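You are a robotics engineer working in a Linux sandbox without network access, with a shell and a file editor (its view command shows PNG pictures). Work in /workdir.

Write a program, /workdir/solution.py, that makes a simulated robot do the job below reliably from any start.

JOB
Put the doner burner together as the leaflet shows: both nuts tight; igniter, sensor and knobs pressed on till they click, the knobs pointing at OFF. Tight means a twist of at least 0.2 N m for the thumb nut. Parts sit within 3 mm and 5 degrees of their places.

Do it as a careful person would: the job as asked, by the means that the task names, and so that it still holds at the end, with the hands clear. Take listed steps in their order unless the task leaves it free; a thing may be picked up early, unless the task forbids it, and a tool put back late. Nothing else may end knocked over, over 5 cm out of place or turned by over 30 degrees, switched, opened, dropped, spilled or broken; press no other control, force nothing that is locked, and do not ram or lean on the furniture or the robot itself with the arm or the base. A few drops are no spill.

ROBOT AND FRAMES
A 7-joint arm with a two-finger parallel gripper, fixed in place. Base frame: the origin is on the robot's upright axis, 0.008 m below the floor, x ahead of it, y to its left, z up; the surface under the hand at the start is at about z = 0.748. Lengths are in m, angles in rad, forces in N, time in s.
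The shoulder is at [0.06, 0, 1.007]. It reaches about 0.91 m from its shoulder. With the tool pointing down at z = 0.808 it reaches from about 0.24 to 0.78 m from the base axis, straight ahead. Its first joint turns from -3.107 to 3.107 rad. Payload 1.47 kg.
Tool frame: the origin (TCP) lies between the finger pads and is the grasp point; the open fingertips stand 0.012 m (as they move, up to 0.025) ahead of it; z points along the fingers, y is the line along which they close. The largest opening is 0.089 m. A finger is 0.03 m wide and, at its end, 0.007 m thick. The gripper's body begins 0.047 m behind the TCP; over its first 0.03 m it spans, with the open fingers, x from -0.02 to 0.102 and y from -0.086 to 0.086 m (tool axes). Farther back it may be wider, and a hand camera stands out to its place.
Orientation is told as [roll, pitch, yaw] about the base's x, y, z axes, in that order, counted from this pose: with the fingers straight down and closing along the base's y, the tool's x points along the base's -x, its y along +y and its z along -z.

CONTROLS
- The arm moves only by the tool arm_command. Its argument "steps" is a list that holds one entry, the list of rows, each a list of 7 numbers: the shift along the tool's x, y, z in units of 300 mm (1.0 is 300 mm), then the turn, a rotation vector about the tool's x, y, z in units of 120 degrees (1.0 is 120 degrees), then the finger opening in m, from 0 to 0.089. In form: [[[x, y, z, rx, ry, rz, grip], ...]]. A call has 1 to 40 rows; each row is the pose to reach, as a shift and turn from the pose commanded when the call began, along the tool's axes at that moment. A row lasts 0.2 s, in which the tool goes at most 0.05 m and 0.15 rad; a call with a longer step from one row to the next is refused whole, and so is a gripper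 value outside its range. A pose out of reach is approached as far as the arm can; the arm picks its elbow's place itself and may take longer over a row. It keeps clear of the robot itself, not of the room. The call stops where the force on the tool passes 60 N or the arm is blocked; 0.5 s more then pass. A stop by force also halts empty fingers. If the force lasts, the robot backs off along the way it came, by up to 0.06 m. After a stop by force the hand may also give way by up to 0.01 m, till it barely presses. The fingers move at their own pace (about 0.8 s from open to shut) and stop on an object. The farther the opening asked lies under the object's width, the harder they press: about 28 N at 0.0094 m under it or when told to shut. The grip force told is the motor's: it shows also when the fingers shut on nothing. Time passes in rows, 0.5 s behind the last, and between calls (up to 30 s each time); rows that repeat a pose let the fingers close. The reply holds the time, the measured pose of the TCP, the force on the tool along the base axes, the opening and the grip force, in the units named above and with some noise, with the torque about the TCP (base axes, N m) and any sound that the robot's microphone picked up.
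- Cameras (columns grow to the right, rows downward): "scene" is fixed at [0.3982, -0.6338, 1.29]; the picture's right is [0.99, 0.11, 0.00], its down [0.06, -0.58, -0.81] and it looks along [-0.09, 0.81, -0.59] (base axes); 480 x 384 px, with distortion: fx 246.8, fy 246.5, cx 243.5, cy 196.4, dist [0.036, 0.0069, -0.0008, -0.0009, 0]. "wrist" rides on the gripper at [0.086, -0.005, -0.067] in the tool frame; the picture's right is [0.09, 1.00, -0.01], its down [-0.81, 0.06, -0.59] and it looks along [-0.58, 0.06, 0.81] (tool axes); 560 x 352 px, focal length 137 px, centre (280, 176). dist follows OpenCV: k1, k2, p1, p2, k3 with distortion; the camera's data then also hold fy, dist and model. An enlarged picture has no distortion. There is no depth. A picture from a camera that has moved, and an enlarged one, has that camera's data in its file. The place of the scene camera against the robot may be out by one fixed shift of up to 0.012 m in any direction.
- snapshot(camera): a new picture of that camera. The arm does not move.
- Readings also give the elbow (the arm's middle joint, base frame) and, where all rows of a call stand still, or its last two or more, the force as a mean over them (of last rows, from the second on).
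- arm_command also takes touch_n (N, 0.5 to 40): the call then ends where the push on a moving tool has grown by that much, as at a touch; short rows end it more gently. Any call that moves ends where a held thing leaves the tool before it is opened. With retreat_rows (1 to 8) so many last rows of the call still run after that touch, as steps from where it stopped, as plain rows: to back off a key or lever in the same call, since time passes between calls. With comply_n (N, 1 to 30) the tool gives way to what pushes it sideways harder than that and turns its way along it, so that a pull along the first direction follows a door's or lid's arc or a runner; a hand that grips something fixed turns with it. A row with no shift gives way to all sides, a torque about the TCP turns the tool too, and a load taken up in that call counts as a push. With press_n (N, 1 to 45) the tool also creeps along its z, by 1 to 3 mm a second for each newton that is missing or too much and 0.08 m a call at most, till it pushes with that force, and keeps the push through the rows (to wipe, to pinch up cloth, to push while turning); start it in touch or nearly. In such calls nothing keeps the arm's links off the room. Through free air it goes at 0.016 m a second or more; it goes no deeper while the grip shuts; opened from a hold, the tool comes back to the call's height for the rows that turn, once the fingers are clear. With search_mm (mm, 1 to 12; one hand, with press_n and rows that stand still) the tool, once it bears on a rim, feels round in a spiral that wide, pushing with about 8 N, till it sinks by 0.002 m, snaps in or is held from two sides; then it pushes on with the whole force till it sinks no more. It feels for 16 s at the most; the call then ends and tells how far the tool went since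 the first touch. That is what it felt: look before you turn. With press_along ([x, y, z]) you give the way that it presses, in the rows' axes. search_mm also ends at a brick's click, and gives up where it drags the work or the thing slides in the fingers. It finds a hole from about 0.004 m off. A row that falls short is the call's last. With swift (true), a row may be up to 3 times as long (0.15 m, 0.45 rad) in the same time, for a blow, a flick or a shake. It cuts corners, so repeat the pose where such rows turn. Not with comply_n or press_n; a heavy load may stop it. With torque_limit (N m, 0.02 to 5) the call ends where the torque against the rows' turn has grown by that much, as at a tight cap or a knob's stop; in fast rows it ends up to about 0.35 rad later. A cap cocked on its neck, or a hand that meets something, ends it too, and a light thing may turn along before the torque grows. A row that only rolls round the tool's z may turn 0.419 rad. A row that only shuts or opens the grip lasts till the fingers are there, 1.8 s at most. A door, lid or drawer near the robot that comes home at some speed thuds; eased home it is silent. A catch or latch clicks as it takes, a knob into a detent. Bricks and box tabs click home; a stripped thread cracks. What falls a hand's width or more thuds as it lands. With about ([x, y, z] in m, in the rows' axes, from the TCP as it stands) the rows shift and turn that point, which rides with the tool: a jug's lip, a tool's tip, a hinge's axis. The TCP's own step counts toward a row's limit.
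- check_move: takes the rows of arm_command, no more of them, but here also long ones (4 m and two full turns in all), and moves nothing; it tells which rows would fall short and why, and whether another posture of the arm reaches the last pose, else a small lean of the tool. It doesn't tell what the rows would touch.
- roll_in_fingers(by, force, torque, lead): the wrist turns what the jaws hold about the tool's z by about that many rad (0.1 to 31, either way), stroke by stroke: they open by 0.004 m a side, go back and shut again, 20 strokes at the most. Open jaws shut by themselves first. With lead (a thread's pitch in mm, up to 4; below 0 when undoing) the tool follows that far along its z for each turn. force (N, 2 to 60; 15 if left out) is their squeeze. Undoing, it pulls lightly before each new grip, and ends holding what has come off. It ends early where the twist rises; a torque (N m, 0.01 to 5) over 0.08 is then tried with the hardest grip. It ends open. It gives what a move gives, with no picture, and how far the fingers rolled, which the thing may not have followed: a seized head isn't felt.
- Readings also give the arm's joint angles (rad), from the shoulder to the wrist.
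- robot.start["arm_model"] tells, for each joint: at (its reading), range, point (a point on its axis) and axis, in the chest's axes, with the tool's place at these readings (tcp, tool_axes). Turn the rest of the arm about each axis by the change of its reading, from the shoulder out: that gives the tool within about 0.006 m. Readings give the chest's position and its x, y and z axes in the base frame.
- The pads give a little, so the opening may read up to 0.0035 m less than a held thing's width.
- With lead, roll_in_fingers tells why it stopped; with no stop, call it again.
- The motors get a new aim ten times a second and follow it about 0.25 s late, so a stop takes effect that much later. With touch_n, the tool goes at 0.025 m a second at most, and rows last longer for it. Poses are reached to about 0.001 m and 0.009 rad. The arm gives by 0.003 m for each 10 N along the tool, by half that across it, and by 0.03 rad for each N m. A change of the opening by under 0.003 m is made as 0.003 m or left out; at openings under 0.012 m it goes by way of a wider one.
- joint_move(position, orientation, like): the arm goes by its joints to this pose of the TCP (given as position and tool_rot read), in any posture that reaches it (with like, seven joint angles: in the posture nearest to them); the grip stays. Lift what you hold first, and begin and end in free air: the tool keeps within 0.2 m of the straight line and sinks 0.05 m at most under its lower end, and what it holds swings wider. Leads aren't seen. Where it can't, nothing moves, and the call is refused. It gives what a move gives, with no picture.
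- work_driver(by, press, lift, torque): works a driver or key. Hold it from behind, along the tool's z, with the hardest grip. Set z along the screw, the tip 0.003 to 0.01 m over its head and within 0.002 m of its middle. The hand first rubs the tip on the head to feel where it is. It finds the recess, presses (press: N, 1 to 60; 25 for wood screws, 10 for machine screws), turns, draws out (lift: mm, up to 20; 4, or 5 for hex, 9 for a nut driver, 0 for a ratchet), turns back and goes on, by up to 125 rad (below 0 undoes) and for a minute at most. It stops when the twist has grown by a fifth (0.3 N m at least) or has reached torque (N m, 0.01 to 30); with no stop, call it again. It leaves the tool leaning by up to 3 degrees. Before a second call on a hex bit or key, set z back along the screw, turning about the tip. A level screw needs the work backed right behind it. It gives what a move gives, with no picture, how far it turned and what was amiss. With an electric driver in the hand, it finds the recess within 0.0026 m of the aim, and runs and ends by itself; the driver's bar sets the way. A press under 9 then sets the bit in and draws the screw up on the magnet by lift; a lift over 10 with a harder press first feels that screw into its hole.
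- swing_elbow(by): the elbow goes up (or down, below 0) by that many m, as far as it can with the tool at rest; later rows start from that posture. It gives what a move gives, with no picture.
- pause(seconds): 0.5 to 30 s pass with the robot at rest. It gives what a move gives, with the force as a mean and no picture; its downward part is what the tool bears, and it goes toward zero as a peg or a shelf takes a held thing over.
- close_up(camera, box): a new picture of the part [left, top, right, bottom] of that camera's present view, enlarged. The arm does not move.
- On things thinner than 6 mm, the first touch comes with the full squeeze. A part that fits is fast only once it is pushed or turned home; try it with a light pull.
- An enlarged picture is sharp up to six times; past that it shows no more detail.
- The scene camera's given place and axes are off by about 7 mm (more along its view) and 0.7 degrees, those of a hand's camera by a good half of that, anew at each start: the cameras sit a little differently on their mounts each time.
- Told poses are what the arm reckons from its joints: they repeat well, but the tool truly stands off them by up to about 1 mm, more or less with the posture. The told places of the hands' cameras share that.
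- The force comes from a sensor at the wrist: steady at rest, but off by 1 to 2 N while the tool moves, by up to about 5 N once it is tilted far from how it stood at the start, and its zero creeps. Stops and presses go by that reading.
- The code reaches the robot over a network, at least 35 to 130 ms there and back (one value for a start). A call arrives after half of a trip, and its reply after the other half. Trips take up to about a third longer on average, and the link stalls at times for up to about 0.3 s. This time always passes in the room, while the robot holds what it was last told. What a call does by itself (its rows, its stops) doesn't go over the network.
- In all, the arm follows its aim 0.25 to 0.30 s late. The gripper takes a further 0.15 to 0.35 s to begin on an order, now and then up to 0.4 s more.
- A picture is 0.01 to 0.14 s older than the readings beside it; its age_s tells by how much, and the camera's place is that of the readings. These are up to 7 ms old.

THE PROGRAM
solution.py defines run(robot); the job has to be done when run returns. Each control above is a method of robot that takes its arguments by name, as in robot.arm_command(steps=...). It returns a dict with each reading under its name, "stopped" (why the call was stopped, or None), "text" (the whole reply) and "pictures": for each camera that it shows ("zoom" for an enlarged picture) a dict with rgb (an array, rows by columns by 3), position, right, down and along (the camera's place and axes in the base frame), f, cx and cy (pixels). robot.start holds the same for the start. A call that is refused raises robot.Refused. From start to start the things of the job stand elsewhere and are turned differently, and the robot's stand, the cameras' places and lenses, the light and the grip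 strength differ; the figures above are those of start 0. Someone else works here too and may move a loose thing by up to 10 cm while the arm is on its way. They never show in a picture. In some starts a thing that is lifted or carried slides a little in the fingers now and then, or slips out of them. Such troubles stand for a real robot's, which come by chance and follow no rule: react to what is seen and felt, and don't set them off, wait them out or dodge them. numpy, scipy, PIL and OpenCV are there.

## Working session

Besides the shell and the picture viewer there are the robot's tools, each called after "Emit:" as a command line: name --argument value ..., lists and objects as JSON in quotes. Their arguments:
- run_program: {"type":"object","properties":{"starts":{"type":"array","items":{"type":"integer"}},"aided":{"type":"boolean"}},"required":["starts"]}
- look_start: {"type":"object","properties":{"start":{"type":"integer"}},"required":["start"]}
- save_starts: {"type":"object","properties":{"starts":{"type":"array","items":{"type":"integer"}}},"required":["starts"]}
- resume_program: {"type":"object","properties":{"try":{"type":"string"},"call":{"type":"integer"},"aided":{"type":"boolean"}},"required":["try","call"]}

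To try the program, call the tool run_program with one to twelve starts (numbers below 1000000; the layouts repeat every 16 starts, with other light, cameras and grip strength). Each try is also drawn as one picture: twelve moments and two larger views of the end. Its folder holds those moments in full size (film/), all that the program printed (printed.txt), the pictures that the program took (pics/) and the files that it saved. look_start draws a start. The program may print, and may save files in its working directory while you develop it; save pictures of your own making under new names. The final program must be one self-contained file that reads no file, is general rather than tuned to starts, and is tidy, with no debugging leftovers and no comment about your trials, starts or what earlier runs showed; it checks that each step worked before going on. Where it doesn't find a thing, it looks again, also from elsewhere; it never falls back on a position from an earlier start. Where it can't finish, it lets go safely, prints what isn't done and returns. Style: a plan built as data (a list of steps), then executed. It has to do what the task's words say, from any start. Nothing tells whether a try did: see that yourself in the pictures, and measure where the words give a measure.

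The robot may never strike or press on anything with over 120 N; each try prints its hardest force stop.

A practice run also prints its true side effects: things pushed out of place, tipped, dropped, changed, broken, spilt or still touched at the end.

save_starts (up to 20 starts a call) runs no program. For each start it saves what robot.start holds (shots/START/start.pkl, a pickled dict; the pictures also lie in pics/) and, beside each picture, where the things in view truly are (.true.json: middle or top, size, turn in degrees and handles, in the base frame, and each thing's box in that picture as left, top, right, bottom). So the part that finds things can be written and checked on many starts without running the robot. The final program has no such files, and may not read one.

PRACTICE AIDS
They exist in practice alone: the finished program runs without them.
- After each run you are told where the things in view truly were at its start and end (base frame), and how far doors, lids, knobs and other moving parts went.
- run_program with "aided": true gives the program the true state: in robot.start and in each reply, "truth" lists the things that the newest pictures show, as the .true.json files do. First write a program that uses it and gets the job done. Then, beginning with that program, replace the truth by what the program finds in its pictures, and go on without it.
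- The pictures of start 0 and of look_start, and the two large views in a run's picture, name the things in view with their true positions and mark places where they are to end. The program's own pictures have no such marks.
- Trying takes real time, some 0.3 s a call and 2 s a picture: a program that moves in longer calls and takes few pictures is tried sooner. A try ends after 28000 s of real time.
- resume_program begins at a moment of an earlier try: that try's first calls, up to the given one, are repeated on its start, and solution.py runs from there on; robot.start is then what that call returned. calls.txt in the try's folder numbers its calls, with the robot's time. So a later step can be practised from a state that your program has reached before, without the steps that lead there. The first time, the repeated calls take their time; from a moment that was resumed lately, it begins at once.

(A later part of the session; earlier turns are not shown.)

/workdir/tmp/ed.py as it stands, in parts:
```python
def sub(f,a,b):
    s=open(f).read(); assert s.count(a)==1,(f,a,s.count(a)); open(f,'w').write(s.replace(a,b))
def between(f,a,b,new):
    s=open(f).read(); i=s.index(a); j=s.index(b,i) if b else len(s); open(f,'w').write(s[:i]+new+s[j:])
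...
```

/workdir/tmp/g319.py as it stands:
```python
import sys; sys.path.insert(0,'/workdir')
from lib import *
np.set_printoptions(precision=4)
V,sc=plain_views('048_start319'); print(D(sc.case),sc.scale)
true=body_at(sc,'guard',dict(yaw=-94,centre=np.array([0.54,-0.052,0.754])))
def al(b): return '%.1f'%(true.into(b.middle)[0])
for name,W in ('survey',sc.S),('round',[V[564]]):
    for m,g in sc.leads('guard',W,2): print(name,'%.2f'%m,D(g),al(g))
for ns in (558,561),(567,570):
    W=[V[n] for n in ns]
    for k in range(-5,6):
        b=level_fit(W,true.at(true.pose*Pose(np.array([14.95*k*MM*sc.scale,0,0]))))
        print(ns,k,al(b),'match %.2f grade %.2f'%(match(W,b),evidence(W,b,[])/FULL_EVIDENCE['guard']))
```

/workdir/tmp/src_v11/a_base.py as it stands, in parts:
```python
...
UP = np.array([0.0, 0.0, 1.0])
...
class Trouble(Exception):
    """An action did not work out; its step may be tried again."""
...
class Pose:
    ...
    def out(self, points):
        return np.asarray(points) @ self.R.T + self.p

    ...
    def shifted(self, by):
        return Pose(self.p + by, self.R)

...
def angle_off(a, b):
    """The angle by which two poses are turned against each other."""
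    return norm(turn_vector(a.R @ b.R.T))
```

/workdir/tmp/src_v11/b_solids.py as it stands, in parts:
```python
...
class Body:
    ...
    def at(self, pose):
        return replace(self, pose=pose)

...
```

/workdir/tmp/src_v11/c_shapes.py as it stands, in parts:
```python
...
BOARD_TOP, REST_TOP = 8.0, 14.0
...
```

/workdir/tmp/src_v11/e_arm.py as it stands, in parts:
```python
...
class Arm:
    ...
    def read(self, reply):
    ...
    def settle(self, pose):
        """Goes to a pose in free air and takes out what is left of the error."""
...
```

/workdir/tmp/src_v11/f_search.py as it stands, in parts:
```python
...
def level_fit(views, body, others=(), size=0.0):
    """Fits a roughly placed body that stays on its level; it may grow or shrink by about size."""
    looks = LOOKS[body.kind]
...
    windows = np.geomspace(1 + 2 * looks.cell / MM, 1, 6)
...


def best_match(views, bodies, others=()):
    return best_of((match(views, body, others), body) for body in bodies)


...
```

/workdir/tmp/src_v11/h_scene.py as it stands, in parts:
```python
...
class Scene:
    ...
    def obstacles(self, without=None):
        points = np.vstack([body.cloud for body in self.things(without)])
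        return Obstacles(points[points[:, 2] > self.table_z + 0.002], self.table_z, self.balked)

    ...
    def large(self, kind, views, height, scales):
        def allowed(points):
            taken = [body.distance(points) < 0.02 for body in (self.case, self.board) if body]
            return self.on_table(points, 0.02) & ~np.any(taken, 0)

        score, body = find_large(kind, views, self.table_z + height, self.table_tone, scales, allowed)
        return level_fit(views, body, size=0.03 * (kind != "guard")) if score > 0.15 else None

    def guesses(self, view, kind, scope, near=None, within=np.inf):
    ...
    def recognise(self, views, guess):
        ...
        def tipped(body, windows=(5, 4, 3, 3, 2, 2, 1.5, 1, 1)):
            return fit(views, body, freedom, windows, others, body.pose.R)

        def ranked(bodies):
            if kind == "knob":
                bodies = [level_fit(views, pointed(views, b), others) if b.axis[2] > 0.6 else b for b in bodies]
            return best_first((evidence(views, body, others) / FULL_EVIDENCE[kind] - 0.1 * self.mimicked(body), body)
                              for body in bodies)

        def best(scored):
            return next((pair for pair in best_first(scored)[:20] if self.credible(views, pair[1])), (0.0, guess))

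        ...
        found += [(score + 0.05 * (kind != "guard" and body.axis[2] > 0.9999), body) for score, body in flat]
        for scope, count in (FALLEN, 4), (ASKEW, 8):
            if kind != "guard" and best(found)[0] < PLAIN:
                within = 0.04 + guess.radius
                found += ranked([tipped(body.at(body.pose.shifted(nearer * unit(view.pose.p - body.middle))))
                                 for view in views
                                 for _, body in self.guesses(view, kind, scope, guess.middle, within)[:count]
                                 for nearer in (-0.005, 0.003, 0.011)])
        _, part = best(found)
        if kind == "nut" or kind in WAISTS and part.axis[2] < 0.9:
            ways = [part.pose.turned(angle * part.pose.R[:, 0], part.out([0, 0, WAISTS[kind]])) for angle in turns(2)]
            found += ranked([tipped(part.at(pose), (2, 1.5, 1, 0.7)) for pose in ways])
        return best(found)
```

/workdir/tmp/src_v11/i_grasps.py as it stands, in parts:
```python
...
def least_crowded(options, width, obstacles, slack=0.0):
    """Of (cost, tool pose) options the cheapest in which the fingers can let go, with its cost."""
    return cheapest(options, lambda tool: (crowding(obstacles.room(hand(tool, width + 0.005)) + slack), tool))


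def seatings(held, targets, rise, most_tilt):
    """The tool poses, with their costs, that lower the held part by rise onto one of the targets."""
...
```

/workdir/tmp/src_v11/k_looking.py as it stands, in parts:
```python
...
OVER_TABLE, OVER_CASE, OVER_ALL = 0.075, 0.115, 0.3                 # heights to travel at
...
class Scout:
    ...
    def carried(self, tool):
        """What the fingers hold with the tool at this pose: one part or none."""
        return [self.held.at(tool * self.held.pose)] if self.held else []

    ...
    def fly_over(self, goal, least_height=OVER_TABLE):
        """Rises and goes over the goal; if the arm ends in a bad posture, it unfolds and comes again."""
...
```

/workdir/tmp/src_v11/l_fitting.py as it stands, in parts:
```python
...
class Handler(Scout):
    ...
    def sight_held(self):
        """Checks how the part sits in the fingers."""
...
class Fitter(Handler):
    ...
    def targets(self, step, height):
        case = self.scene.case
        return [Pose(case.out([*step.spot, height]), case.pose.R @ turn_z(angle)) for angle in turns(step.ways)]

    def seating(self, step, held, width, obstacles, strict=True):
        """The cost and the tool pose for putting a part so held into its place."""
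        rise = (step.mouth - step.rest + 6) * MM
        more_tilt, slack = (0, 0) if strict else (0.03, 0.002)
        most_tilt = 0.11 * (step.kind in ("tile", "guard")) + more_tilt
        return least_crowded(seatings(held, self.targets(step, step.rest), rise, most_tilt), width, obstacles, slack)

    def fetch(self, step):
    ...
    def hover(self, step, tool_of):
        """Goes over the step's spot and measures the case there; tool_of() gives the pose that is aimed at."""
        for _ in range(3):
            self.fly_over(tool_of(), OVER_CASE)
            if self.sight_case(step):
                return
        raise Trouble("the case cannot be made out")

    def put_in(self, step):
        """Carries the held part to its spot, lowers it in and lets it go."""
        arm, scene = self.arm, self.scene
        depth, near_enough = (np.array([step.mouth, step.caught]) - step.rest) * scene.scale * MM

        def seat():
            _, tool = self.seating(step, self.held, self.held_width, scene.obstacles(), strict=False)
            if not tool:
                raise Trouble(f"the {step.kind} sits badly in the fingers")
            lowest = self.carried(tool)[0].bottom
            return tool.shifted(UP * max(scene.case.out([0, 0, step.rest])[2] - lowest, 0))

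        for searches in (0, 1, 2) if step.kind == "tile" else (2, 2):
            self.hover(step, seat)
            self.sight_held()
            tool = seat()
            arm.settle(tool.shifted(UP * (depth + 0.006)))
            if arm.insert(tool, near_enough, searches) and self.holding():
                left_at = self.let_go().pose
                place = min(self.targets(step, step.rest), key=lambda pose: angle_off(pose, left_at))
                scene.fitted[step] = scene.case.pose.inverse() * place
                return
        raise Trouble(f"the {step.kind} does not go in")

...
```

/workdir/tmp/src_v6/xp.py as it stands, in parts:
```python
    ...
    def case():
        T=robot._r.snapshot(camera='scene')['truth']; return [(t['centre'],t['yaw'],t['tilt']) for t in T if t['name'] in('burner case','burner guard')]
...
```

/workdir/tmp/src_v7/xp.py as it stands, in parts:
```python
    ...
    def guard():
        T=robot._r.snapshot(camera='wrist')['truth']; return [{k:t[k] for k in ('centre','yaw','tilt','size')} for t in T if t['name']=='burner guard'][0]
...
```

```bash
cd /workdir && cat src/c_shapes.py src/d_vision.py
```

```text
# ---------------------------------------------------------------- the things of the job
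# The case's frame: origin in the middle of its top, x toward the gas inlet, y toward the tiles.

CASE_HEIGHT, STUD_TOP, SOCKET_TOP, STEM_TOP, RIM_TOP = 44.0, 46.0, 14.0, 16.0, 3.6
POCKETS = [(-105, 35), (-35, 35), (35, 35), (105, 35)]
STUDS = [(-162, 35), (162, 35)]
SOCKETS = [(-70, -10), (70, -10)]
DIALS = [(-125, -36), (125, -36)]
BOARD_TOP, REST_TOP = 8.0, 14.0


def case_shape():
    solids = [Box(-178.1, 178.1, -73.4, 74.6, -CASE_HEIGHT, 0, "top"),
              Box(-141.5, 141.5, 8.4, 61.6, 0, RIM_TOP, ""), Box(178, 204, -44, -28, -30, -14, "")]
    marks = [rect_samples(-54.8, 54.8, -67.7, -28.4, 0, 2, -1)]
    marks += [rect_samples(-141.5, 141.5, 8.4, 61.6, z, 2.5, -1) for z in (0, RIM_TOP)]
    for stud, socket, dial in zip(STUDS, SOCKETS, DIALS):
        solids += [Cylinder(3.8, 0, STUD_TOP - 0.8, *stud), Cylinder(7.85, 0, SOCKET_TOP, *socket),
                   Cylinder(6.5, 0, 5, *dial, ""), Cylinder(2.8, 5, STEM_TOP - 0.3, *dial, "top sides")]
        marks += [ring_samples(*dial, 0, 33.5, 3), ring_samples(*socket, SOCKET_TOP, 3.3, 1.5, -1)]
    return Shape(solids, marks, step=2.0, grain=6.0)


def guard_shape():
    frame = [(147.6, 176, -28, 28), (-176, -147.6, -28, 28), (-149, 149, 25, 28), (-149, 149, -28, -25)]
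    marks = [line_samples((x + side, -23, 5.6), (x + side, 23, 5.6), 11)
             for x in 14.95 * np.arange(-9, 10) for side in (-1.15, 1.15)]
    marks += [line_samples((x, -25, 7.8), (x, 25, 7.8), 0.8) for x in (-176, -147.6, 147.6, 176)]
    marks += [ring_samples(x, 0, 7.8, 4.6, 0.5) for x, _ in STUDS]
    solids = [Box(*extent, 0.5, 7.8, "top bottom") for extent in frame] + [Box(-149, 149, -26, 26, 3, 5.6, "")]
    return Shape(solids, marks, step=6.0)


def probe_shape(tip_radius, tip_top):
    return Shape([Cylinder(3, 0, 13, edges="bottom sides"), Cylinder(6, 11.8, 36),
                  Cylinder(3.5, 36, 38.5, edges=""), Cylinder(tip_radius, 38.5, tip_top, edges="top sides")],
                 step=1.0, grain=3.0)


def board_shape():
    posts = [Cylinder(3.2, BOARD_TOP, 16, x, 42, "") for x in (-86, -30)]
    posts += [Cylinder(7, BOARD_TOP, 22, x, 42, "top") for x in (28, 85)]
    return Shape([Box(-114.5, 114.5, -74.5, 74.5, 0, BOARD_TOP - 0.4, "top")] + posts,
                 [ring_samples(x, 42, 22, 3.6, 1.0, -1) for x in (28, 85)], step=4.0, grain=5.0)


SHAPES = {
    "case": case_shape(),
    "board": board_shape(),
    "rest": Shape([Box(99, 111, -36, 36, 0, REST_TOP, "top"), Box(-111, -99, -36, 36, 0, REST_TOP, "top"),
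                   Box(-100, 100, -7, 7, 0, 4, "top")], step=3.0),
    "guard": guard_shape(),
    "tile": Shape([Box(-32.4, 32.4, -22.4, 22.4, 0.4, 12.5)], step=2.0),
    "igniter": probe_shape(1.33, 49.5),
    "sensor": probe_shape(2.3, 48.5),
    "spacer": Shape([Cylinder(8.9, 0.2, 21.8)], [ring_samples(0, 0, 21.8, 5.3, 1.5, -1),
                                                 ring_samples(0, 0, 0.2, 5.3, 1.5, 1)], 1.2, 3.0, dark=True),
    "nut": Shape([Cylinder(13.45, 4, 14), Cylinder(8, 0, 4, edges="bottom sides")],
                 [ring_samples(0, 0, 14, 4.4, 0.8, -1), ring_samples(0, 0, 0, 5.3, 0.8, 1)], 1.3, 3.0),
    "knob": Shape([Cylinder(19, 0, 11.4), Box(-5.4, 5.4, -17.4, 17.4, 10.4, 26.8)],
                  [rect_samples(-1.42, 1.42, 2.9, 16.2, 28, 0.6, 1)], dark=True),
}


# ---------------------------------------------------------------- the hand

def tip_depth(opening):
    """How far the fingertips stand ahead of the TCP; they swing on links."""
    return np.sqrt(0.055 ** 2 - (opening / 2 - 0.0092) ** 2) - 0.0304


def mirrored(x0, x1, y0, y1, z0, z1):
    return [Box(x0, x1, y0, y1, z0, z1), Box(x0, x1, -y1, -y0, z0, z1)]


def finger_outline(opening):
    """The ends of the fingers as the hand camera sees them."""
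    y, z = opening / MM / 2, tip_depth(opening) / MM - 1.8
    shape = Shape(mirrored(-14.3, 13.5, y, y + 1.1, z - 34, z + 1) + mirrored(-16.8, 16.1, y + 1, y + 6.9, z - 34, z),
                  step=0.7, grain=20, dark=True)
    shape.fixed = shape.fixed[shape.fixed[:, 2] > z - 14]
    return shape


@lru_cache(maxsize=256)
def hand_shape(opening_mm, whole):
    """The room that the fingers and the gripper take; whole: with the camera and the wrist."""
    y, z = opening_mm / 2, tip_depth(opening_mm * MM) / MM
    solids = (mirrored(-16, 16, y, y + 7, z - 18, z) + mirrored(-16.5, 16.5, y, y + 12, z - 36, z - 18)
              + mirrored(-19, 19, y, y + 24, z - 52, z - 36) + mirrored(-19, 19, min(y, 12), y + 42, -47, z - 52)
              + [Box(-30, 30, -86, 86, -77, -47)])
    if whole:
        solids += [Box(30, 104, -32, 32, -115, -47), Box(-45, 60, -62, 62, -300, -77)]
    return Shape(solids, grain=300)


def hand(tool, opening, whole=True):
    return Body("hand", hand_shape(round(opening / MM), whole), tool)


# ---------------------------------------------------------------- pictures and shape fitting

class View:
    """A picture with its camera; mount corrects the camera's told pose."""

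    def __init__(self, picture, mount=Pose(), blockers=()):
        self.rgb = np.asarray(picture["rgb"], np.float32)
        self.height, self.width = self.rgb.shape[:2]
        self.f, self.centre = picture["f"], np.array([picture["cx"], picture["cy"]]) - 0.5
        axes = np.column_stack([picture["right"], picture["down"], picture["along"]])
        self.told = Pose(np.array(picture["position"], float), Rotation.from_matrix(axes).as_matrix())
        self.pose = self.told * mount
        self.blockers = list(blockers)
        self.layers = {}

    def project(self, points, pose=None):
        q = (pose or self.pose).into(points)
        return self.centre + self.f * q[..., :2] / np.maximum(q[..., 2:], 1e-4)

    def onto_level(self, pixels, z):
        flat = (np.asarray(pixels, float) - self.centre) / self.f
        rays = np.concatenate([flat, np.ones_like(flat[..., :1])], -1) @ self.pose.R.T
        return self.pose.p + rays * (z - self.pose.p[2]) / np.minimum(rays[..., 2:], -1e-3)

    def holds(self, pixels, border=1):
        return ((pixels >= border) & (pixels <= [self.width - 1 - border, self.height - 1 - border])).all(-1)

    def sees(self, points, others=()):
        seen = self.holds(self.project(points), 2)
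        for body in [*self.blockers, *others]:
            seen &= ~body.hides(points, self.pose.p)
        return seen

    def pixel_size(self, points):
        return np.maximum(self.pose.into(points)[..., 2], 0.02) / self.f

    def layer(self, blur):
        """Brightness and two colour differences, blurred."""
        blur = 0.7 * 1.5 ** max(0, round(np.log(max(blur, 0.1) / 0.7) / np.log(1.5)))
        if blur not in self.layers:
            mix = np.array([[0.33, 0.34, 0.33], [1.0, 0.0, -1.0], [0.6, -1.2, 0.6]], np.float32)
            self.layers[blur] = cv2.GaussianBlur(self.rgb @ mix.T, (0, 0), blur)
        return self.layers[blur], blur


def sample(image, pixels):
    """Bilinear look-up at pixels of any array shape (..., 2)."""
    flat = pixels.reshape(-1, 2).astype(np.float32)
    padded = np.vstack([flat, np.zeros((-len(flat) % 512 or 512, 2), np.float32)]).reshape(-1, 512, 2)
    values = cv2.remap(image, padded, None, cv2.INTER_LINEAR, borderMode=cv2.BORDER_REPLICATE)
    return values.reshape(-1, *image.shape[2:])[:len(flat)].reshape(*pixels.shape[:-1], *image.shape[2:])


@dataclass
class Edges:
    """The visible edge samples of a body in one view, and where the picture shows them."""
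    local: np.ndarray
    pixels: np.ndarray
    normals: np.ndarray
    signs: np.ndarray
    sizes: np.ndarray
    found: np.ndarray = None
    weights: np.ndarray = None


def expected_edges(view, body, others=()):
    samples = body.shape.visible_edges(body.into(view.pose.p))
    samples = samples[view.sees(body.out(samples[:, :3]), others)]
    points = body.out(samples[:, :3])
    pixels = view.project(points)
    along = unit(view.project(body.out(samples[:, :3] + 0.1 * samples[:, 3:6])) - pixels)
    normals = np.column_stack([along[:, 1], -along[:, 0]])
    return Edges(samples[:, :3], pixels, normals, samples[:, 6], view.pixel_size(points))


def colour_step(image, spots, gap, signs):
    """The size of the colour step of the wanted sign across the spots: plain and as a contrast."""
    ahead, behind = sample(image, spots + gap), sample(image, spots - gap)
    step = ahead - behind
    size = np.sqrt(np.einsum("...i,...i", step, step)) * (step[..., 0] * signs >= 0)
    return size, size / (40 + (ahead[..., 0] + behind[..., 0]) / 2)


def clearness(contrast):
    return contrast ** 2 / (contrast ** 2 + 0.05 ** 2)


def find_edges(view, body, window, others=()):
    """Looks up to window (m) to either side of each expected edge sample."""
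    edges = expected_edges(view, body, others)
    if len(edges.local) == 0:
        return replace(edges, found=edges.pixels, weights=np.zeros(0))
    reach = np.maximum(window / edges.sizes, 1.5)
    image, blur = view.layer(np.median(reach) / 8)
    grid = np.linspace(-1.0, 1.0, 25)
    normals = edges.normals[:, None]
    spots = edges.pixels[:, None] + (reach[:, None] * grid)[..., None] * normals
    gap = (0.5 + 0.8 * blur) * normals
    size, contrast = colour_step(image, spots, gap, edges.signs[:, None])
    left, middle, right = size[:, :-2], size[:, 1:-1], size[:, 2:]
    merit = ((middle >= left) & (middle > right)) * np.sqrt(contrast[:, 1:-1]) * np.exp(-grid[1:-1] ** 2)
    rows, best = np.arange(len(merit)), merit.argmax(1)
    a, b, c = left[rows, best], middle[rows, best], right[rows, best]
    offset = grid[best + 1] + np.clip((c - a) / (2 * (2 * b - a - c) + 1e-9), -0.5, 0.5) * (grid[1] - grid[0])
    edges.found = edges.pixels + (offset * reach)[:, None] * edges.normals
    edges.weights = clearness(contrast[rows, best + 1]) * (merit[rows, best] > 0) * view.holds(edges.found)
    return edges


def edge_errors(view, body, edges, camera=None):
    moved = view.project(body.out(edges.local), camera) - edges.found
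    return (moved * edges.normals).sum(1) * edges.sizes


def robust_solve(errors_of, x, found, window, spread, rounds=4):
    """A Gauss-Newton step with Cauchy weights; spread is how far each unknown may be from zero."""
    weights = np.concatenate([edges.weights for edges in found])
    tolerance = np.maximum(0.3 * window, 0.4 * np.concatenate([edges.sizes for edges in found]))
    errors = errors_of(x)
    jacobian = np.column_stack([(errors_of(x + d) - errors) / 1e-5 for d in 1e-5 * np.eye(len(x))])
    prior = 1 / np.maximum(spread, 1e-9) ** 2
    move = np.zeros(len(x))
    for _ in range(rounds):
        w = weights / (1 + ((errors + jacobian @ move) / tolerance) ** 2) / (3 * tolerance) ** 2
        move = -np.linalg.solve((jacobian.T * w) @ jacobian + np.diag(prior),
                                jacobian.T @ (w * errors) + prior * x)
    return x + move


def displaced(body, x, axes=np.eye(3)):
    """The body shifted by x[:3], turned about its middle by x[3:6] and grown by x[6]."""
    pose = body.pose.turned(axes @ x[3:6], body.middle).shifted(axes @ x[:3])
    return replace(body, pose=pose, scale=body.scale * (1 + x[6]))


def confirmed_edges(view, body, others):
    """The body's edges, weighted by how well the view shows them just where they should be."""
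    edges = find_edges(view, body, 0.8 * MM, others)
    edges.weights *= np.exp(-(edge_errors(view, body, edges) / np.maximum(0.6 * MM, edges.sizes)) ** 2)
    return edges


def match(views, body, others=()):
    """The share of the body's expected edges that the views show."""
    hits = np.concatenate([confirmed_edges(view, body, others).weights for view in views])
    return hits.sum() / (len(hits) + 5)


def evidence(views, body, others):
    """A stricter match: that of the weakest direction of edges, not counting fine texture, less if much is hidden."""
    hits, ways = [], []
    for view in views:
        edges = confirmed_edges(view, body, others)
        mm = MM / view.pixel_size(body.middle)
        _, broad = colour_step(view.layer(mm)[0], edges.found, 1.3 * mm * edges.normals, edges.signs)
        hits.append(edges.weights * (body.shape.dark or clearness(broad)))
        ways.append(unit(edges.normals @ view.pose.R[:2, :2].T))
    hits, shares = np.concatenate(hits), (np.vstack(ways) @ heading(turns(16))[:, :2].T) ** 2
    in_sight = len(hits) / sum(len(body.shape.visible_edges(body.into(view.pose.p))) for view in views)
    return (hits @ shares / (shares.sum(0) + 3)).min() * np.sqrt(min(in_sight / 0.6, 1))


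def fit(views, body, spread, windows=(4, 2.5, 1.5, 1, 0.7), others=(), axes=np.eye(3)):
    """Moves the body onto its edges. Spread: freedom in shift (3), turn (3) and size."""
    x = np.zeros(7)
    for window in windows:
        found = [find_edges(view, displaced(body, x, axes), window * MM, others) for view in views]

        def errors_of(y):
            moved = displaced(body, y, axes)
            return np.concatenate([edge_errors(view, moved, edges) for view, edges in zip(views, found)])

        x = robust_solve(errors_of, x, found, window * MM, np.asarray(spread, float))
    return displaced(body, x, axes)
```

```bash
cd /workdir && time python3 tmp/g319.py; cat src/f_search.py | sed -n 1,203p
```

```text
case[ 0.7017 -0.0672  0.7794] yaw-80 tilt0 0.9731814720417693
survey 0.48 guard[ 0.5427 -0.0234  0.7535] yaw87 tilt0 -29.5
survey 0.20 guard[ 0.7344 -0.0508  0.7995] yaw101 tilt0 -15.2
round 0.58 guard[ 0.5388 -0.0798  0.7535] yaw86 tilt0 28.6
round 0.27 guard[ 0.5469 -0.0887  0.7995] yaw87 tilt0 37.1
(558, 561) -5 -74.0 match 0.41 grade 0.44
(558, 561) -4 -59.3 match 0.43 grade 0.46
(558, 561) -3 -44.5 match 0.46 grade 0.49
(558, 561) -2 -29.6 match 0.52 grade 0.62
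(558, 561) -1 -15.3 match 0.47 grade 0.49
(558, 561) 0 -0.5 match 0.75 grade 1.08
(558, 561) 1 13.9 match 0.46 grade 0.47
(558, 561) 2 28.1 match 0.58 grade 0.79
(558, 561) 3 43.0 match 0.48 grade 0.55
(558, 561) 4 57.7 match 0.50 grade 0.58
(558, 561) 5 72.5 match 0.49 grade 0.59
(567, 570) -5 -73.2 match 0.47 grade 0.55
(567, 570) -4 -58.3 match 0.46 grade 0.52
(567, 570) -3 -43.5 match 0.47 grade 0.52
(567, 570) -2 -28.8 match 0.54 grade 0.69
(567, 570) -1 -14.7 match 0.44 grade 0.40
(567, 570) 0 -0.3 match 0.72 grade 1.00
(567, 570) 1 14.4 match 0.46 grade 0.47
(567, 570) 2 28.7 match 0.54 grade 0.67
(567, 570) 3 43.7 match 0.47 grade 0.52
(567, 570) 4 58.3 match 0.45 grade 0.50
(567, 570) 5 73.1 match 0.44 grade 0.48


# ---------------------------------------------------------------- searching pictures for things

@dataclass(frozen=True)
class Looks:
    """What a kind looks like. Tones are brightness, warmth and greenness against the table's."""
    low: tuple
    high: tuple
    swatches: np.ndarray    # points of the shape that have such a tone
    cell: float             # the grain of the search
    period: float           # the turn about its axis after which it looks the same; 0 if it is round
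    fill: float = 0.55      # the share of it that has such a tone at the least; less where it glints

    def likeness(self, tone):
        outside = np.maximum(np.maximum(self.low - tone, tone - self.high), 0) / [0.15, 0.05, 0.05]
        return np.exp(-(outside ** 2).sum(-1))


def patch(xs, ys, zs):
    return np.stack(np.meshgrid(xs, ys, zs), -1).reshape(-1, 3)


PROBE_SWATCHES = patch([-2, 2], [-2, 2], [18, 24, 30])
LOOKS = {
    "case": Looks((-3, -1, -1), (-0.15, 1, 1), np.vstack([patch(range(-125, 126, 50), [25, 45], 0),
                                                          patch(range(-45, 46, 10), [-62, -34], 0)]), 0.004, 2 * np.pi),
    "board": Looks((-0.5, 0.4, -0.3), (0.7, 1.1, 0.3), patch(range(-100, 101, 50), [-60, 0, 60], 8), 0.004, 2 * np.pi),
    "rest": Looks((-0.8, 0.35, -0.3), (0.9, 1.2, 0.3), patch([-105, 105], range(-30, 31, 10), 14), 0.003, np.pi),
    "guard": Looks((-0.6, 0.05, -0.2), (2, 0.5, 0.2), patch([-168, -156, 156, 168], [-18, 18], 8), 0.003, np.pi),
    "tile": Looks((-0.2, 0.05, -0.2), (2, 0.75, 0.2), patch([-24, -8, 8, 24], [-14, 0, 14], 6), 0.002, np.pi),
    "igniter": Looks((-0.6, 0.05, -0.2), (2, 0.62, 0.15), PROBE_SWATCHES, 0.001, 0),
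    "sensor": Looks((-1.6, 0.78, -0.5), (0.1, 3.2, 0.45), PROBE_SWATCHES, 0.001, 0, 0.25),
    "spacer": Looks((-3, -0.3, -0.3), (-0.45, 0.75, 0.3), patch([-4, 4], [-4, 4], [8, 14]), 0.001, 0),
    "nut": Looks((-1.0, 0.15, -0.05), (2, 2.5, 0.7), ring_samples(0, 0, 11, 9, 5)[:, :3], 0.001, 0),
    "knob": Looks((-3, 0.0, -0.3), (0.1, 0.5, 0.3), ring_samples(0, 0, 8, 13, 7)[:, :3], 0.002, 2 * np.pi),
}


def tones(view, blur):
    red, green, blue = np.moveaxis(np.log(cv2.GaussianBlur(view.rgb, (0, 0), blur) + 10), -1, 0)
    bright = (red + green + blue) / 3
    return np.dstack([bright - np.median(bright), red - blue, green - (red + blue) / 2])


class Sheet:
    """Views laid flat onto the level z, as a grid of tones."""

    def __init__(self, views, z, cell):
        corners = np.vstack([v.onto_level(patch([0, v.width], [0, v.height], 0)[:, :2], z) for v in views])
        low, high = np.clip([corners.min(0), corners.max(0)], -1.1, 1.1)
        axes = [np.arange(low[i], high[i] + 2 * cell, cell) for i in (0, 1)]
        self.points = np.stack(np.meshgrid(*axes, z, indexing="ij"), -1)[:, :, 0]
        self.z, self.cell = z, cell
        self.tones = np.zeros(self.points.shape, np.float32)
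        least_offset = np.full(self.points.shape[:2], np.inf)
        for view in views:
            pixels = view.project(self.points)
            offset = np.abs(pixels / [view.width, view.height] - 0.5).max(-1)
            better = (offset < least_offset) & (offset < 0.5)
            better[better] = view.sees(self.points[better])
            if better.any():
                blur = 0.4 * cell / np.median(view.pixel_size(self.points[better]))
                self.tones[better] = sample(tones(view, blur), pixels[better])
                least_offset[better] = offset[better]
        self.seen = np.isfinite(least_offset)

    @cached_property
    def grain(self):
        """The way that edges run, as complex numbers of twice their angle, up to 1 in size."""
        dx, dy = (ndimage.gaussian_filter(self.tones, (0.6, 0.6, 0), order) for order in ((1, 0, 0), (0, 1, 0)))
        way = ndimage.gaussian_filter(((dy - 1j * dx) ** 2).sum(-1), 0.7)
        size = ndimage.gaussian_filter((dx ** 2 + dy ** 2).sum(-1), 0.7)
        return (way / (size + 0.03 ** 2) * ndimage.binary_erosion(self.seen, iterations=3)).astype(np.complex64)

    def likeness(self, looks, table_tone):
        return (looks.likeness(self.tones - table_tone) * self.seen).astype(np.float32)

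    def shadow(self, points, eye):
        """Where the points appear on the sheet."""
        return eye + (points - eye) * (self.z - eye[2]) / (points[..., 2:] - eye[2])

    def best_place(self, body, eye, spots, likeness):
        """Tries the body's middle at each of the spots (cell numbers). Gives the best score and body."""
        samples = body.shape.visible_edges(body.into(eye))
        samples = samples[::len(samples) // 130 + 1]
        middle = self.shadow(body.middle, eye)

        def cells(local):
            steps = np.round((self.shadow(body.out(local), eye) - middle) / self.cell).astype(int)
            return spots[:, None] + steps[:, 0] * self.seen.shape[1] + steps[:, 1]

        ends = [self.shadow(body.out(samples[:, :3] + t * samples[:, 3:6]), eye) for t in (0, 0.1)]
        way = (unit(ends[1] - ends[0]) @ [1, -1j, 0]).astype(np.complex64) ** 2
        score = (self.grain.take(cells(samples[:, :3]), mode="clip") @ way).real / len(way)
        score *= likeness.take(cells(LOOKS[body.kind].swatches), mode="clip").mean(1)
        shift = self.points.reshape(-1, 3)[spots[score.argmax()]] - middle
        return score.max(), body.at(body.pose.shifted(shift * (eye[2] - body.middle[2]) / (eye[2] - self.z)))

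    def best_turn(self, body, eye, spots, likeness):
        """Like best_place, but also turns the body: coarsely, and finely if that looks promising."""
        def best_among(yaws):
            return best_of(self.best_place(body.at(body.pose.turned(UP * yaw, body.middle)), eye, spots, likeness)
                           for yaw in yaws)

        yaws = yaws_to_try(body.kind, LOOKS[body.kind].period if abs(body.axis[2]) > 0.9 else 2 * np.pi)
        best = best_among(yaws[::3])
        return best_among(yaws) if best[0] > 0.4 and len(yaws) > 1 else best


def resting(kind, scale, R, foot):
    """A body with these axes whose middle is over the point foot and which rests on its level."""
    body = Body(kind, SHAPES[kind], Pose(R=R), scale)
    return body.at(Pose(foot - [*body.middle[:2], body.cloud[:, 2].min()], R))


def yaws_to_try(kind, period):
    step = 1.5 * LOOKS[kind].cell / (SHAPES[kind].radius * MM)
    return np.linspace(0, period, int(period / step) + 1, endpoint=False)


def best_of(scored):
    return max(scored, key=lambda pair: pair[0], default=(0.0, None))


def best_first(scored):
    return sorted(scored, key=lambda pair: -pair[0])


def level_fit(views, body, others=(), size=0.0):
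    """Fits a roughly placed body that stays on its level; it may grow or shrink by about size."""
    looks = LOOKS[body.kind]
    may_turn = looks.period > 0 or abs(body.axis[2]) < 0.9
    windows = np.geomspace(1 + 2 * looks.cell / MM, 1, 6)
    return fit(views, body, [0.02, 0.02, 0, 0, 0, 0.3 * may_turn, size], windows, others)


def best_match(views, bodies, others=()):
    return best_of((match(views, body, others), body) for body in bodies)


def pointed(views, knob):
    """The upright knob, turned so that its mark lies on the white stripe."""
    strips = np.stack([patch(x, range(5, 15), 28) for x in (0, -3.6, 3.6)])

    def stripe(view, body):
        image, _ = view.layer(0.7 * MM / view.pixel_size(body.middle))
        middle, *flanks = sample(image, view.project(body.out(strips)))[..., 0].mean(1)
        return middle - max(flanks)

    turned = [knob.at(knob.pose.turned(knob.axis * angle)) for angle in np.arange(0, 2 * np.pi, 0.06)]
    return max(turned, key=lambda body: sum(stripe(view, body) for view in views))


def in_fingers(view, part, tool):
    """Where a held part is, which may have slid down the fingers or tipped between them."""
    pads = tool.out([0, 0, 0.015])

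    def merit(body):
        moved = body.pose * part.pose.inverse()
        slid = np.abs((moved.out(pads) - pads) @ tool.R)
        return match([view], body) - slid @ [40, 0, 8] - 0.7 * norm(turn_vector(moved.R))

    tips = np.linspace(-0.18, 0.18, 13 if part.kind == "guard" else 5)
    starts = [part.at(part.pose.turned(tool.R[:, 1] * tip, pads).shifted(tool.R @ slide * MM))
              for tip in tips for slide in patch([-2.5, 0, 2.5], 0, range(0, 13, 3))]
    spread = [0.0003, 0.001, 0.002, 0.01, 0.03, 0.01, 0]
    return max((fit([view], body, spread, (2.5, 1.5, 1, 0.7), axes=tool.R) for body in starts), key=merit)


def find_large(kind, views, level, table_tone, scales, allowed):
    """The best place on a level for one of the large flat things, with its score."""
    looks = LOOKS[kind]
    sheet = Sheet(views, resting(kind, 1, np.eye(3), UP * level).out(looks.swatches[0])[2], looks.cell)
    likeness = sheet.likeness(looks, table_tone)
    busy = ndimage.uniform_filter(np.abs(sheet.grain), 9) > 0.25
    spots = np.flatnonzero((busy | (likeness > 0.5)) & allowed(sheet.points))
    return best_of(sheet.best_place(resting(kind, scale, turn_z(yaw), UP * level), 100 * UP, spots, likeness)
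                   for scale in scales for yaw in yaws_to_try(kind, looks.period) if len(spots))


def largest_patch(mask):
    labels, _ = ndimage.label(mask)
    return labels == np.bincount(labels.ravel(), minlength=2)[1:].argmax() + 1


def find_leaflet(sheet, table_tone, case):
    """The room that the leaflet takes: it leans back from the front edge of the pale patch behind the case."""
    pale = sheet.likeness(LOOKS["guard"], table_tone) > 0.5
    pale &= (case.into(sheet.points)[..., 1] > 88) & (norm(sheet.points - case.middle) < 0.5)
    pale = ndimage.binary_opening(ndimage.binary_closing(pale, iterations=2), iterations=3)
    points = sheet.points[largest_patch(pale)]
    if len(points) * sheet.cell ** 2 < 0.01:
        return None
    fronts = []
    for yaw in np.arange(-0.7, 0.7, 0.02):
        R = case.pose.R @ turn_z(yaw)
        local = points @ R
        front = local[local[:, 1] < np.percentile(local[:, 1], 0.5) + 0.02]
        fronts.append((len(front), (R, front.min(0), front.max(0))))
    R, low, high = best_of(fronts)[1]
    shape = Shape([Box(-15, (high[0] - low[0]) / MM + 15, 0, 350, -12, 0)], grain=12)
    return Body("leaflet", shape, Pose(R @ low, R @ turn([1.0, 0, 0])))
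real	0m16.951s
user	0m25.211s
sys	0m1.384s
```

```bash
cd /workdir && cat src/e_arm.py; cat tmp/flips.py; cat tmp/ed.py
```

```text
# ---------------------------------------------------------------- the arm

FINGERS_DOWN = np.diag([-1.0, 1.0, -1.0])
SHOULDER = np.array([0.06, 0.0, 1.007])
UPPER_ARM, FOREARM, FOREARM_KINK, WRIST_CRANK, HAND_LENGTH = 0.298, 0.351, 0.22, 0.076, 0.247
WIDE_OPEN = 0.089
ROW_SHIFT, ROW_TURN, MOST_ROWS = 0.045, 0.14, 40
MOST_STRETCH, MOST_ROLL = 0.642, 2.65
HARDEST_PUSH = 50.0


def attitude(yaw, lean=(0.0, 0.0, 0.0)):
    """Tool axes: fingers down, turned by yaw, then leaned by a level rotation vector."""
    return turn(lean) @ turn_z(yaw) @ FINGERS_DOWN


def yaw_and_lean(R):
    lean = swing(-UP, R[:, 2])
    return bearing(-(turn(-lean) @ R)[:, 0]), lean


def wrist_offset(pose):
    return pose.p - HAND_LENGTH * pose.R[:, 2] - SHOULDER


def stretch(pose):
    """The distance from the shoulder to the wrist's joint that the pose takes."""
    offset = wrist_offset(pose)
    along = offset @ pose.R[:, 2]
    return np.hypot(along, np.sqrt(max(offset @ offset - along ** 2, 0)) - WRIST_CRANK)


def roll(pose):
    """Roughly the angle of the last joint; zero where the hand camera points away from the robot."""
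    return wrap(bearing(wrist_offset(pose)) - np.pi - yaw_and_lean(pose.R)[0])


def wrist_joints(pose):
    """The angles of the last two joints with the elbow up."""
    fingers, offset = pose.R[:, 2], wrist_offset(pose)
    forearm = unit(offset)
    for _ in range(3):
        joint = offset - WRIST_CRANK * unit(forearm - (forearm @ fingers) * fingers)
        span = norm(joint)
        droop = np.arccos(min((span ** 2 + FOREARM ** 2 - UPPER_ARM ** 2) / (2 * span * FOREARM), 1))
        slope = np.arcsin(joint[2] / span) - droop - FOREARM_KINK
        forearm = np.cos(slope) * heading(bearing(joint)) + np.sin(slope) * UP
    rough = roll(pose)
    return angle_between(forearm, fingers), rough - wrap(bearing(forearm @ pose.R) + rough)


def reachable(pose):
    """Whether the arm gets there without straightening its wrist, which could make it flip over."""
    if stretch(pose) > MOST_STRETCH or abs(roll(pose)) > MOST_ROLL or norm(wrist_offset(pose)[:2]) < 0.19:
        return False
    bend, last = wrist_joints(pose)
    return bend > 0.22 and abs(last) < MOST_ROLL + 0.22


def outward(point, angle):
    """The rotation vector that leans the fingers away from the robot."""
    return np.cross(heading(bearing(point - SHOULDER)), UP) * angle


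def leaned(pose, about=None, most_stretch=MOST_STRETCH):
    """The pose leaned outward about a point just as far as the arm needs to reach it."""
    step = outward(pose.p, 0.01)
    for _ in range(100):
        if stretch(pose) < most_stretch:
            break
        pose = pose.turned(step, about)
    return pose


def poses_between(a, b, pace=ROW_SHIFT):
    """Poses on the straight way from a to b, turning the way that the last joint allows."""
    (yaw, lean), (last_yaw, last_lean) = yaw_and_lean(a.R), yaw_and_lean(b.R)
    allowed = wrap(bearing(wrist_offset(b)) - bearing(wrist_offset(a))) - roll(b) + roll(a)
    change = allowed + wrap(last_yaw - yaw - allowed)
    n = int(max(norm(b.p - a.p) / pace, (abs(change) + norm(last_lean - lean)) / ROW_TURN)) + 1
    poses = [Pose(a.p + t * (b.p - a.p), attitude(yaw + t * change, lean + t * (last_lean - lean)))
             for t in np.arange(1, n + 1) / n]
    return [leaned(pose, most_stretch=MOST_STRETCH + 0.003) for pose in poses]


def in_rows(start, poses):
    """The poses, with more put in wherever a step is longer than a row may be."""
    for pose in poses:
        shift, twist = pose.p - start.p, turn_vector(pose.R @ start.R.T)
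        n = int(0.95 * max(norm(shift) / ROW_SHIFT, norm(twist) / ROW_TURN)) + 1
        yield from (start.shifted(t * shift).turned(t * twist) for t in np.arange(1, n + 1) / n)
        start = pose


class Arm:
    """Moves the tool to poses in the base frame and keeps the last readings."""

    def __init__(self, robot):
        self.robot = robot
        self.opening = WIDE_OPEN
        self.heard = ""
        self.read(robot.start)
        self.aim = self.pose

    def read(self, reply):
        self.reply = reply
        self.pose = Pose(np.array(reply["position"], float),
                         Rotation.from_euler("xyz", reply["tool_rot"]).as_matrix() @ FINGERS_DOWN)
        self.force = np.array(reply.get("mean force", reply["ft_force"]), float)
        self.torque = np.array(reply["ft_torque"], float)
        self.width = reply["grip_width"]
        self.heard += "".join(line for line in reply["text"].splitlines() if line.startswith("heard"))
        return reply

    def follow(self, poses, **options):
        """Runs through the poses, a row each. Tells whether the call was stopped on its way."""
        poses = list(in_rows(self.aim, poses))
        for first in range(0, len(poses), MOST_ROWS):
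            part = poses[first:first + MOST_ROWS]
            steps = [self.aim.inverse() * pose for pose in part]
            rows = [[*(s.p / 0.3), *(turn_vector(s.R) / np.radians(120)), self.opening] for s in steps]
            reply = self.read(self.robot.arm_command(steps=[np.round(rows, 8).tolist()], **options))
            self.aim = part[-1]
            if reply["stopped"] or "out of reach" in reply["text"]:
                self.aim = self.pose
                return True
        return False

    def move(self, pose, pace=ROW_SHIFT, **options):
        return self.follow(poses_between(self.aim, pose, pace), **options)

    def grip(self, opening):
        self.opening = float(np.clip(opening, 0, WIDE_OPEN))
        self.follow([self.aim] * 2)
        return self.width

    def go(self, pose, pace=ROW_SHIFT):
        if self.move(pose, pace) and self.reply["stopped"]:
            raise Trouble(f"the arm was stopped ({self.reply['stopped']})")

    def come_to_rest(self):
        """Lets the arm, which follows its aim late, get there."""
        self.read(self.robot.pause(seconds=0.5))

    def settle(self, pose):
        """Goes to a pose in free air and takes out what is left of the error."""
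        self.go(pose, 0.02)
        for _ in range(2):
            self.come_to_rest()
            shift, twist = self.pose.p - pose.p, turn_vector(self.pose.R @ pose.R.T)
            if norm(shift) < 0.7 * MM and norm(twist) < 0.008:
                break
            self.aim = pose.shifted(0.8 * shift).turned(0.8 * twist)
            self.go(pose)

    def lower(self, pose, pace=0.003):
        """Goes slowly to the pose or till something bears the tool. Gives the height that is left."""
        for _ in range(5):
            height = self.pose.p[2]
            if not self.move(pose, pace, touch_n=3.5) or height - self.pose.p[2] < MM:
                break
        return self.pose.p[2] - pose.p[2]

    def insert(self, pose, near_enough, searches):
        """Lowers the tool to the pose, feeling for the way where it sticks. Tells whether it came near enough."""
        left = self.lower(pose)
        for _ in range(searches):
            if left > near_enough:
                self.follow([self.aim] * 5, press_n=6, press_along=(-UP @ self.aim.R).tolist(), search_mm=3.5)
                self.aim = self.pose
                left = self.lower(self.aim.shifted(UP * (pose.p - self.aim.p)))
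        return left <= near_enough

    def push_till_snap(self):
        """Pushes down harder and harder, steering against the arm's bending, and eases off the same way."""
        start, free = self.pose, self.force
        aims, bends, pushes = [self.aim], [], []
        drift = np.zeros(3)
        while ("snap" not in self.heard and norm(self.aim.p - self.pose.p) < 0.032
               and start.p[2] - self.pose.p[2] < 0.01):
            astray = (self.pose.p - start.p - 0.3 * MM * (self.force - free)) * [1, 1, 0]
            drift += 0.3 * astray
            askew = turn_vector(self.pose.R @ start.R.T)
            aims.append(self.aim.shifted(-0.0018 * UP - 0.7 * astray - drift).turned(-0.7 * askew))
            if self.follow(aims[-1:]):
                break
            bends.append([*(self.aim.p - self.pose.p), *turn_vector(self.aim.R @ self.pose.R.T)])
            pushes.append(self.force[2] - free[2])
            if max(pushes) < 2.5:
                del aims[:-1]
        way = aims[::-1]
        if "snap" not in self.heard and pushes and 15 < pushes[-1] < HARDEST_PUSH:
            give = np.polyfit(pushes, bends, 1)[0]
            further = [way[0].shifted(more * give[:3]).turned(more * give[3:])
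                       for more in np.linspace(0, HARDEST_PUSH - pushes[-1], 9)]
            way = further + further[-1:] * 3 + further[::-2] + way
        self.follow(way)

    def swing_to(self, goal):
        """Goes by the joints, round the robot, to a pose high in free air, ending with the elbow up."""
        way = bearing(self.pose.p - SHOULDER) - bearing(goal.p - SHOULDER)
        for pose in (goal.turned(left * UP, SHOULDER) for left in steps_to(way, 0, 0.9)):
            like = [bearing(wrist_offset(pose)), 0.1, 0, 1.9, 0, 1.2, roll(pose)]
            orientation = Rotation.from_matrix(pose.R @ FINGERS_DOWN).as_euler("xyz")
            try:
                self.read(self.robot.joint_move(position=pose.p.tolist(), orientation=orientation.tolist(),
                                                like=np.array(like).tolist()))
                self.aim = self.pose
            except self.robot.Refused:
                self.go(pose)

    def unfold(self):
        """Takes up an easy posture from which all of the table is in reach."""
        angle = bearing(self.pose.p - SHOULDER)
        self.swing_to(Pose(SHOULDER + 0.45 * heading(angle) + 0.1 * UP, attitude(angle - np.pi)))

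    def keep_elbow_up(self):
        """Raises the elbow if it has swung aside. Tells whether the posture is a good one."""
        if abs(self.reply["joint angles"][2]) > 0.6:
            self.read(self.robot.swing_elbow(by=0.2))
        return abs(self.reply["joint angles"][2]) < 1.0
import re,glob,sys,numpy as np
for f in sorted(sum((glob.glob(f'/workdir/runs/{r}_*/log.txt') for r in sys.argv[1:]),[])):
    last=None; step=''
    for l in open(f):
        if l.startswith('STEP'): step=l.strip()
        m=re.match(r'\s+t(\S+) (\S+) \[(.*?)\] y(\S+) l(\S+)',l)
        if not m: continue
        p=np.array(m[3].split(),float); y=float(m[4])
        if last is not None and step and not re.search('fly_over|swing_to|turn<|calibrate',m[2]):
            dy=abs((y-last[1]+np.pi)%(2*np.pi)-np.pi); dxy=np.linalg.norm((p-last[0])[:2])
            if dy>0.45 or dxy>0.04: print(f.split('/')[-2],step,'t'+m[1],m[2],'dyaw %.2f dxy %.3f z %.3f->%.3f'%(dy,dxy,last[0][2],p[2]))
        last=(p,y)
def sub(f,a,b):
    s=open(f).read(); assert s.count(a)==1,(f,a,s.count(a)); open(f,'w').write(s.replace(a,b))
def between(f,a,b,new):
    s=open(f).read(); i=s.index(a); j=s.index(b,i) if b else len(s); open(f,'w').write(s[:i]+new+s[j:])
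A,B,C,D,E,F,G,H,I,J,K,L,M=sorted(__import__('glob').glob('/workdir/src/[a-y]_*.py'))
```

```bash
cd /workdir && python3 - <<'E'
exec(open('/workdir/tmp/ed.py').read())
sub(C,"BOARD_TOP, REST_TOP = 8.0, 14.0\n","BOARD_TOP, REST_TOP, BAR_PITCH = 8.0, 14.0, 14.95\n")
sub(C,"for x in 14.95 * np.arange(-9, 10)","for x in BAR_PITCH * np.arange(-9, 10)")
sub(F,'''def pointed(views, knob):''','''def bar_shifts(guard):
    """The guard shifted lengthwise by whole bars; most of its edges fit a picture at any of these places."""
    return [guard.at(Pose(guard.out([n * BAR_PITCH, 0, 0]), guard.pose.R)) for n in range(-5, 6)]


def pointed(views, knob):''')
sub(H,'''        return level_fit(views, body, size=0.03 * (kind != "guard")) if score > 0.15 else None
''','''        if score <= 0.15:
            return None
        if kind == "guard":
            return best_match(views, [level_fit(views, guard) for guard in bar_shifts(level_fit(views, body))])[1]
        return level_fit(views, body, size=0.03)
''')
sub(H,'''        _, part = best(found)
        if kind == "nut"''','''        _, part = best(found)
        if kind == "guard":
            found += ranked([tipped(guard, (2, 1.5, 1, 1)) for guard in bar_shifts(part)])
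        if kind == "nut"''')
sub(L,'''    def seating(self, step, held, width, obstacles, strict=True):
        """The cost and the tool pose for putting a part so held into its place."""
''','''    def seating(self, step, held, width, obstacles, strict=True, like=None):
        """The cost and the tool pose for putting a part so held into its place; like is a pose to keep close to."""
''')
sub(L,'''        return least_crowded(seatings(held, self.targets(step, step.rest), rise, most_tilt), width, obstacles, slack)
''','''        options = [(cost + 0.5 * angle_off(tool, like or tool), tool)
                   for cost, tool in seatings(held, self.targets(step, step.rest), rise, most_tilt)]
        return least_crowded(options, width, obstacles, slack)

    def seat(self, step, like=None):
        """The tool pose at which the held part rests in its place."""
        scene = self.scene
        _, tool = self.seating(step, self.held, self.held_width, scene.obstacles(), strict=False, like=like)
        if not tool:
            raise Trouble(f"the {step.kind} sits badly in the fingers")
        lowest = self.carried(tool)[0].bottom
        return tool.shifted(UP * max(scene.case.out([0, 0, step.rest])[2] - lowest, 0))
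''')
between(L,'''
        def seat():''','''            arm.settle(tool.shifted(UP * (depth + 0.006)))''','''        for searches in (0, 1, 2) if step.kind == "tile" else (2, 2):
            seat = partial(self.seat, step, like=self.seat(step))
            self.hover(step, seat)
            self.sight_held()
            tool = seat()
            if angle_off(tool, arm.aim) > 0.5:
                self.fly_over(tool, OVER_CASE)
''')
E
sed -n 1,109p src/a_base.py; grep -n "def out" -A4 src/b_solids.py
```

```text
"""Puts the doner burner together as its leaflet shows.

The hand camera is calibrated on the burner case, every part is found by fitting its
shape to the edges in close-up pictures, and a list of steps (PLAN) is worked through.
Shapes are given in mm at nominal size; everything else is in m, rad, N and the base frame.
"""
from dataclasses import dataclass, field, replace
from functools import cached_property, lru_cache
from itertools import cycle, product, takewhile

import cv2
import numpy as np
from scipy import ndimage
from scipy.spatial import KDTree
from scipy.spatial.transform import Rotation

UP = np.array([0.0, 0.0, 1.0])
MM = 0.001


class Trouble(Exception):
    """An action did not work out; its step may be tried again."""


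class Lost(Exception):
    """The job cannot go on."""


# ---------------------------------------------------------------- geometry

def turn(vector):
    return Rotation.from_rotvec(vector).as_matrix()


def turn_z(angle):
    return turn(UP * angle)


def turn_vector(matrix):
    return Rotation.from_matrix(matrix).as_rotvec()


def norm(v):
    return np.linalg.norm(v, axis=-1)


def unit(v):
    v = np.asarray(v, float)
    return v / (norm(v)[..., None] + 1e-12)


def wrap(angle):
    return (angle + np.pi) % (2 * np.pi) - np.pi


def turns(count, first=0.0):
    return first + np.arange(count) * 2 * np.pi / count


def steps_to(start, end, pace):
    return np.linspace(start, end, int(abs(end - start) / pace) + 2)[1:]


def heading(angle):
    return np.stack([np.cos(angle), np.sin(angle), np.zeros_like(angle)], -1)


def bearing(v):
    return np.arctan2(v[1], v[0])


def angle_between(a, b):
    return np.arctan2(norm(np.cross(a, b)), np.dot(a, b))


def swing(a, b):
    """The shortest turn, as a rotation vector, that takes direction a to b."""
    return unit(np.cross(a, b)) * angle_between(a, b)


@dataclass(frozen=True, eq=False)
class Pose:
    p: np.ndarray = field(default_factory=lambda: np.zeros(3))
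    R: np.ndarray = field(default_factory=lambda: np.eye(3))

    def __mul__(self, other):
        return Pose(self.R @ other.p + self.p, self.R @ other.R)

    def inverse(self):
        return Pose(-self.R.T @ self.p, self.R.T)

    def out(self, points):
        return np.asarray(points) @ self.R.T + self.p

    def into(self, points):
        return (np.asarray(points) - self.p) @ self.R

    def shifted(self, by):
        return Pose(self.p + by, self.R)

    def turned(self, vector, about=None):
        about = self.p if about is None else about
        R = turn(vector)
        return Pose(about + R @ (self.p - about), R @ self.R)


def angle_off(a, b):
    """The angle by which two poses are turned against each other."""
    return norm(turn_vector(a.R @ b.R.T))
138:    def out(self, points):
139-        return self.pose.out(np.asarray(points, float) * (self.scale * MM))
140-
141-    def into(self, points):
142-        return self.pose.into(points) / (self.scale * MM)
```

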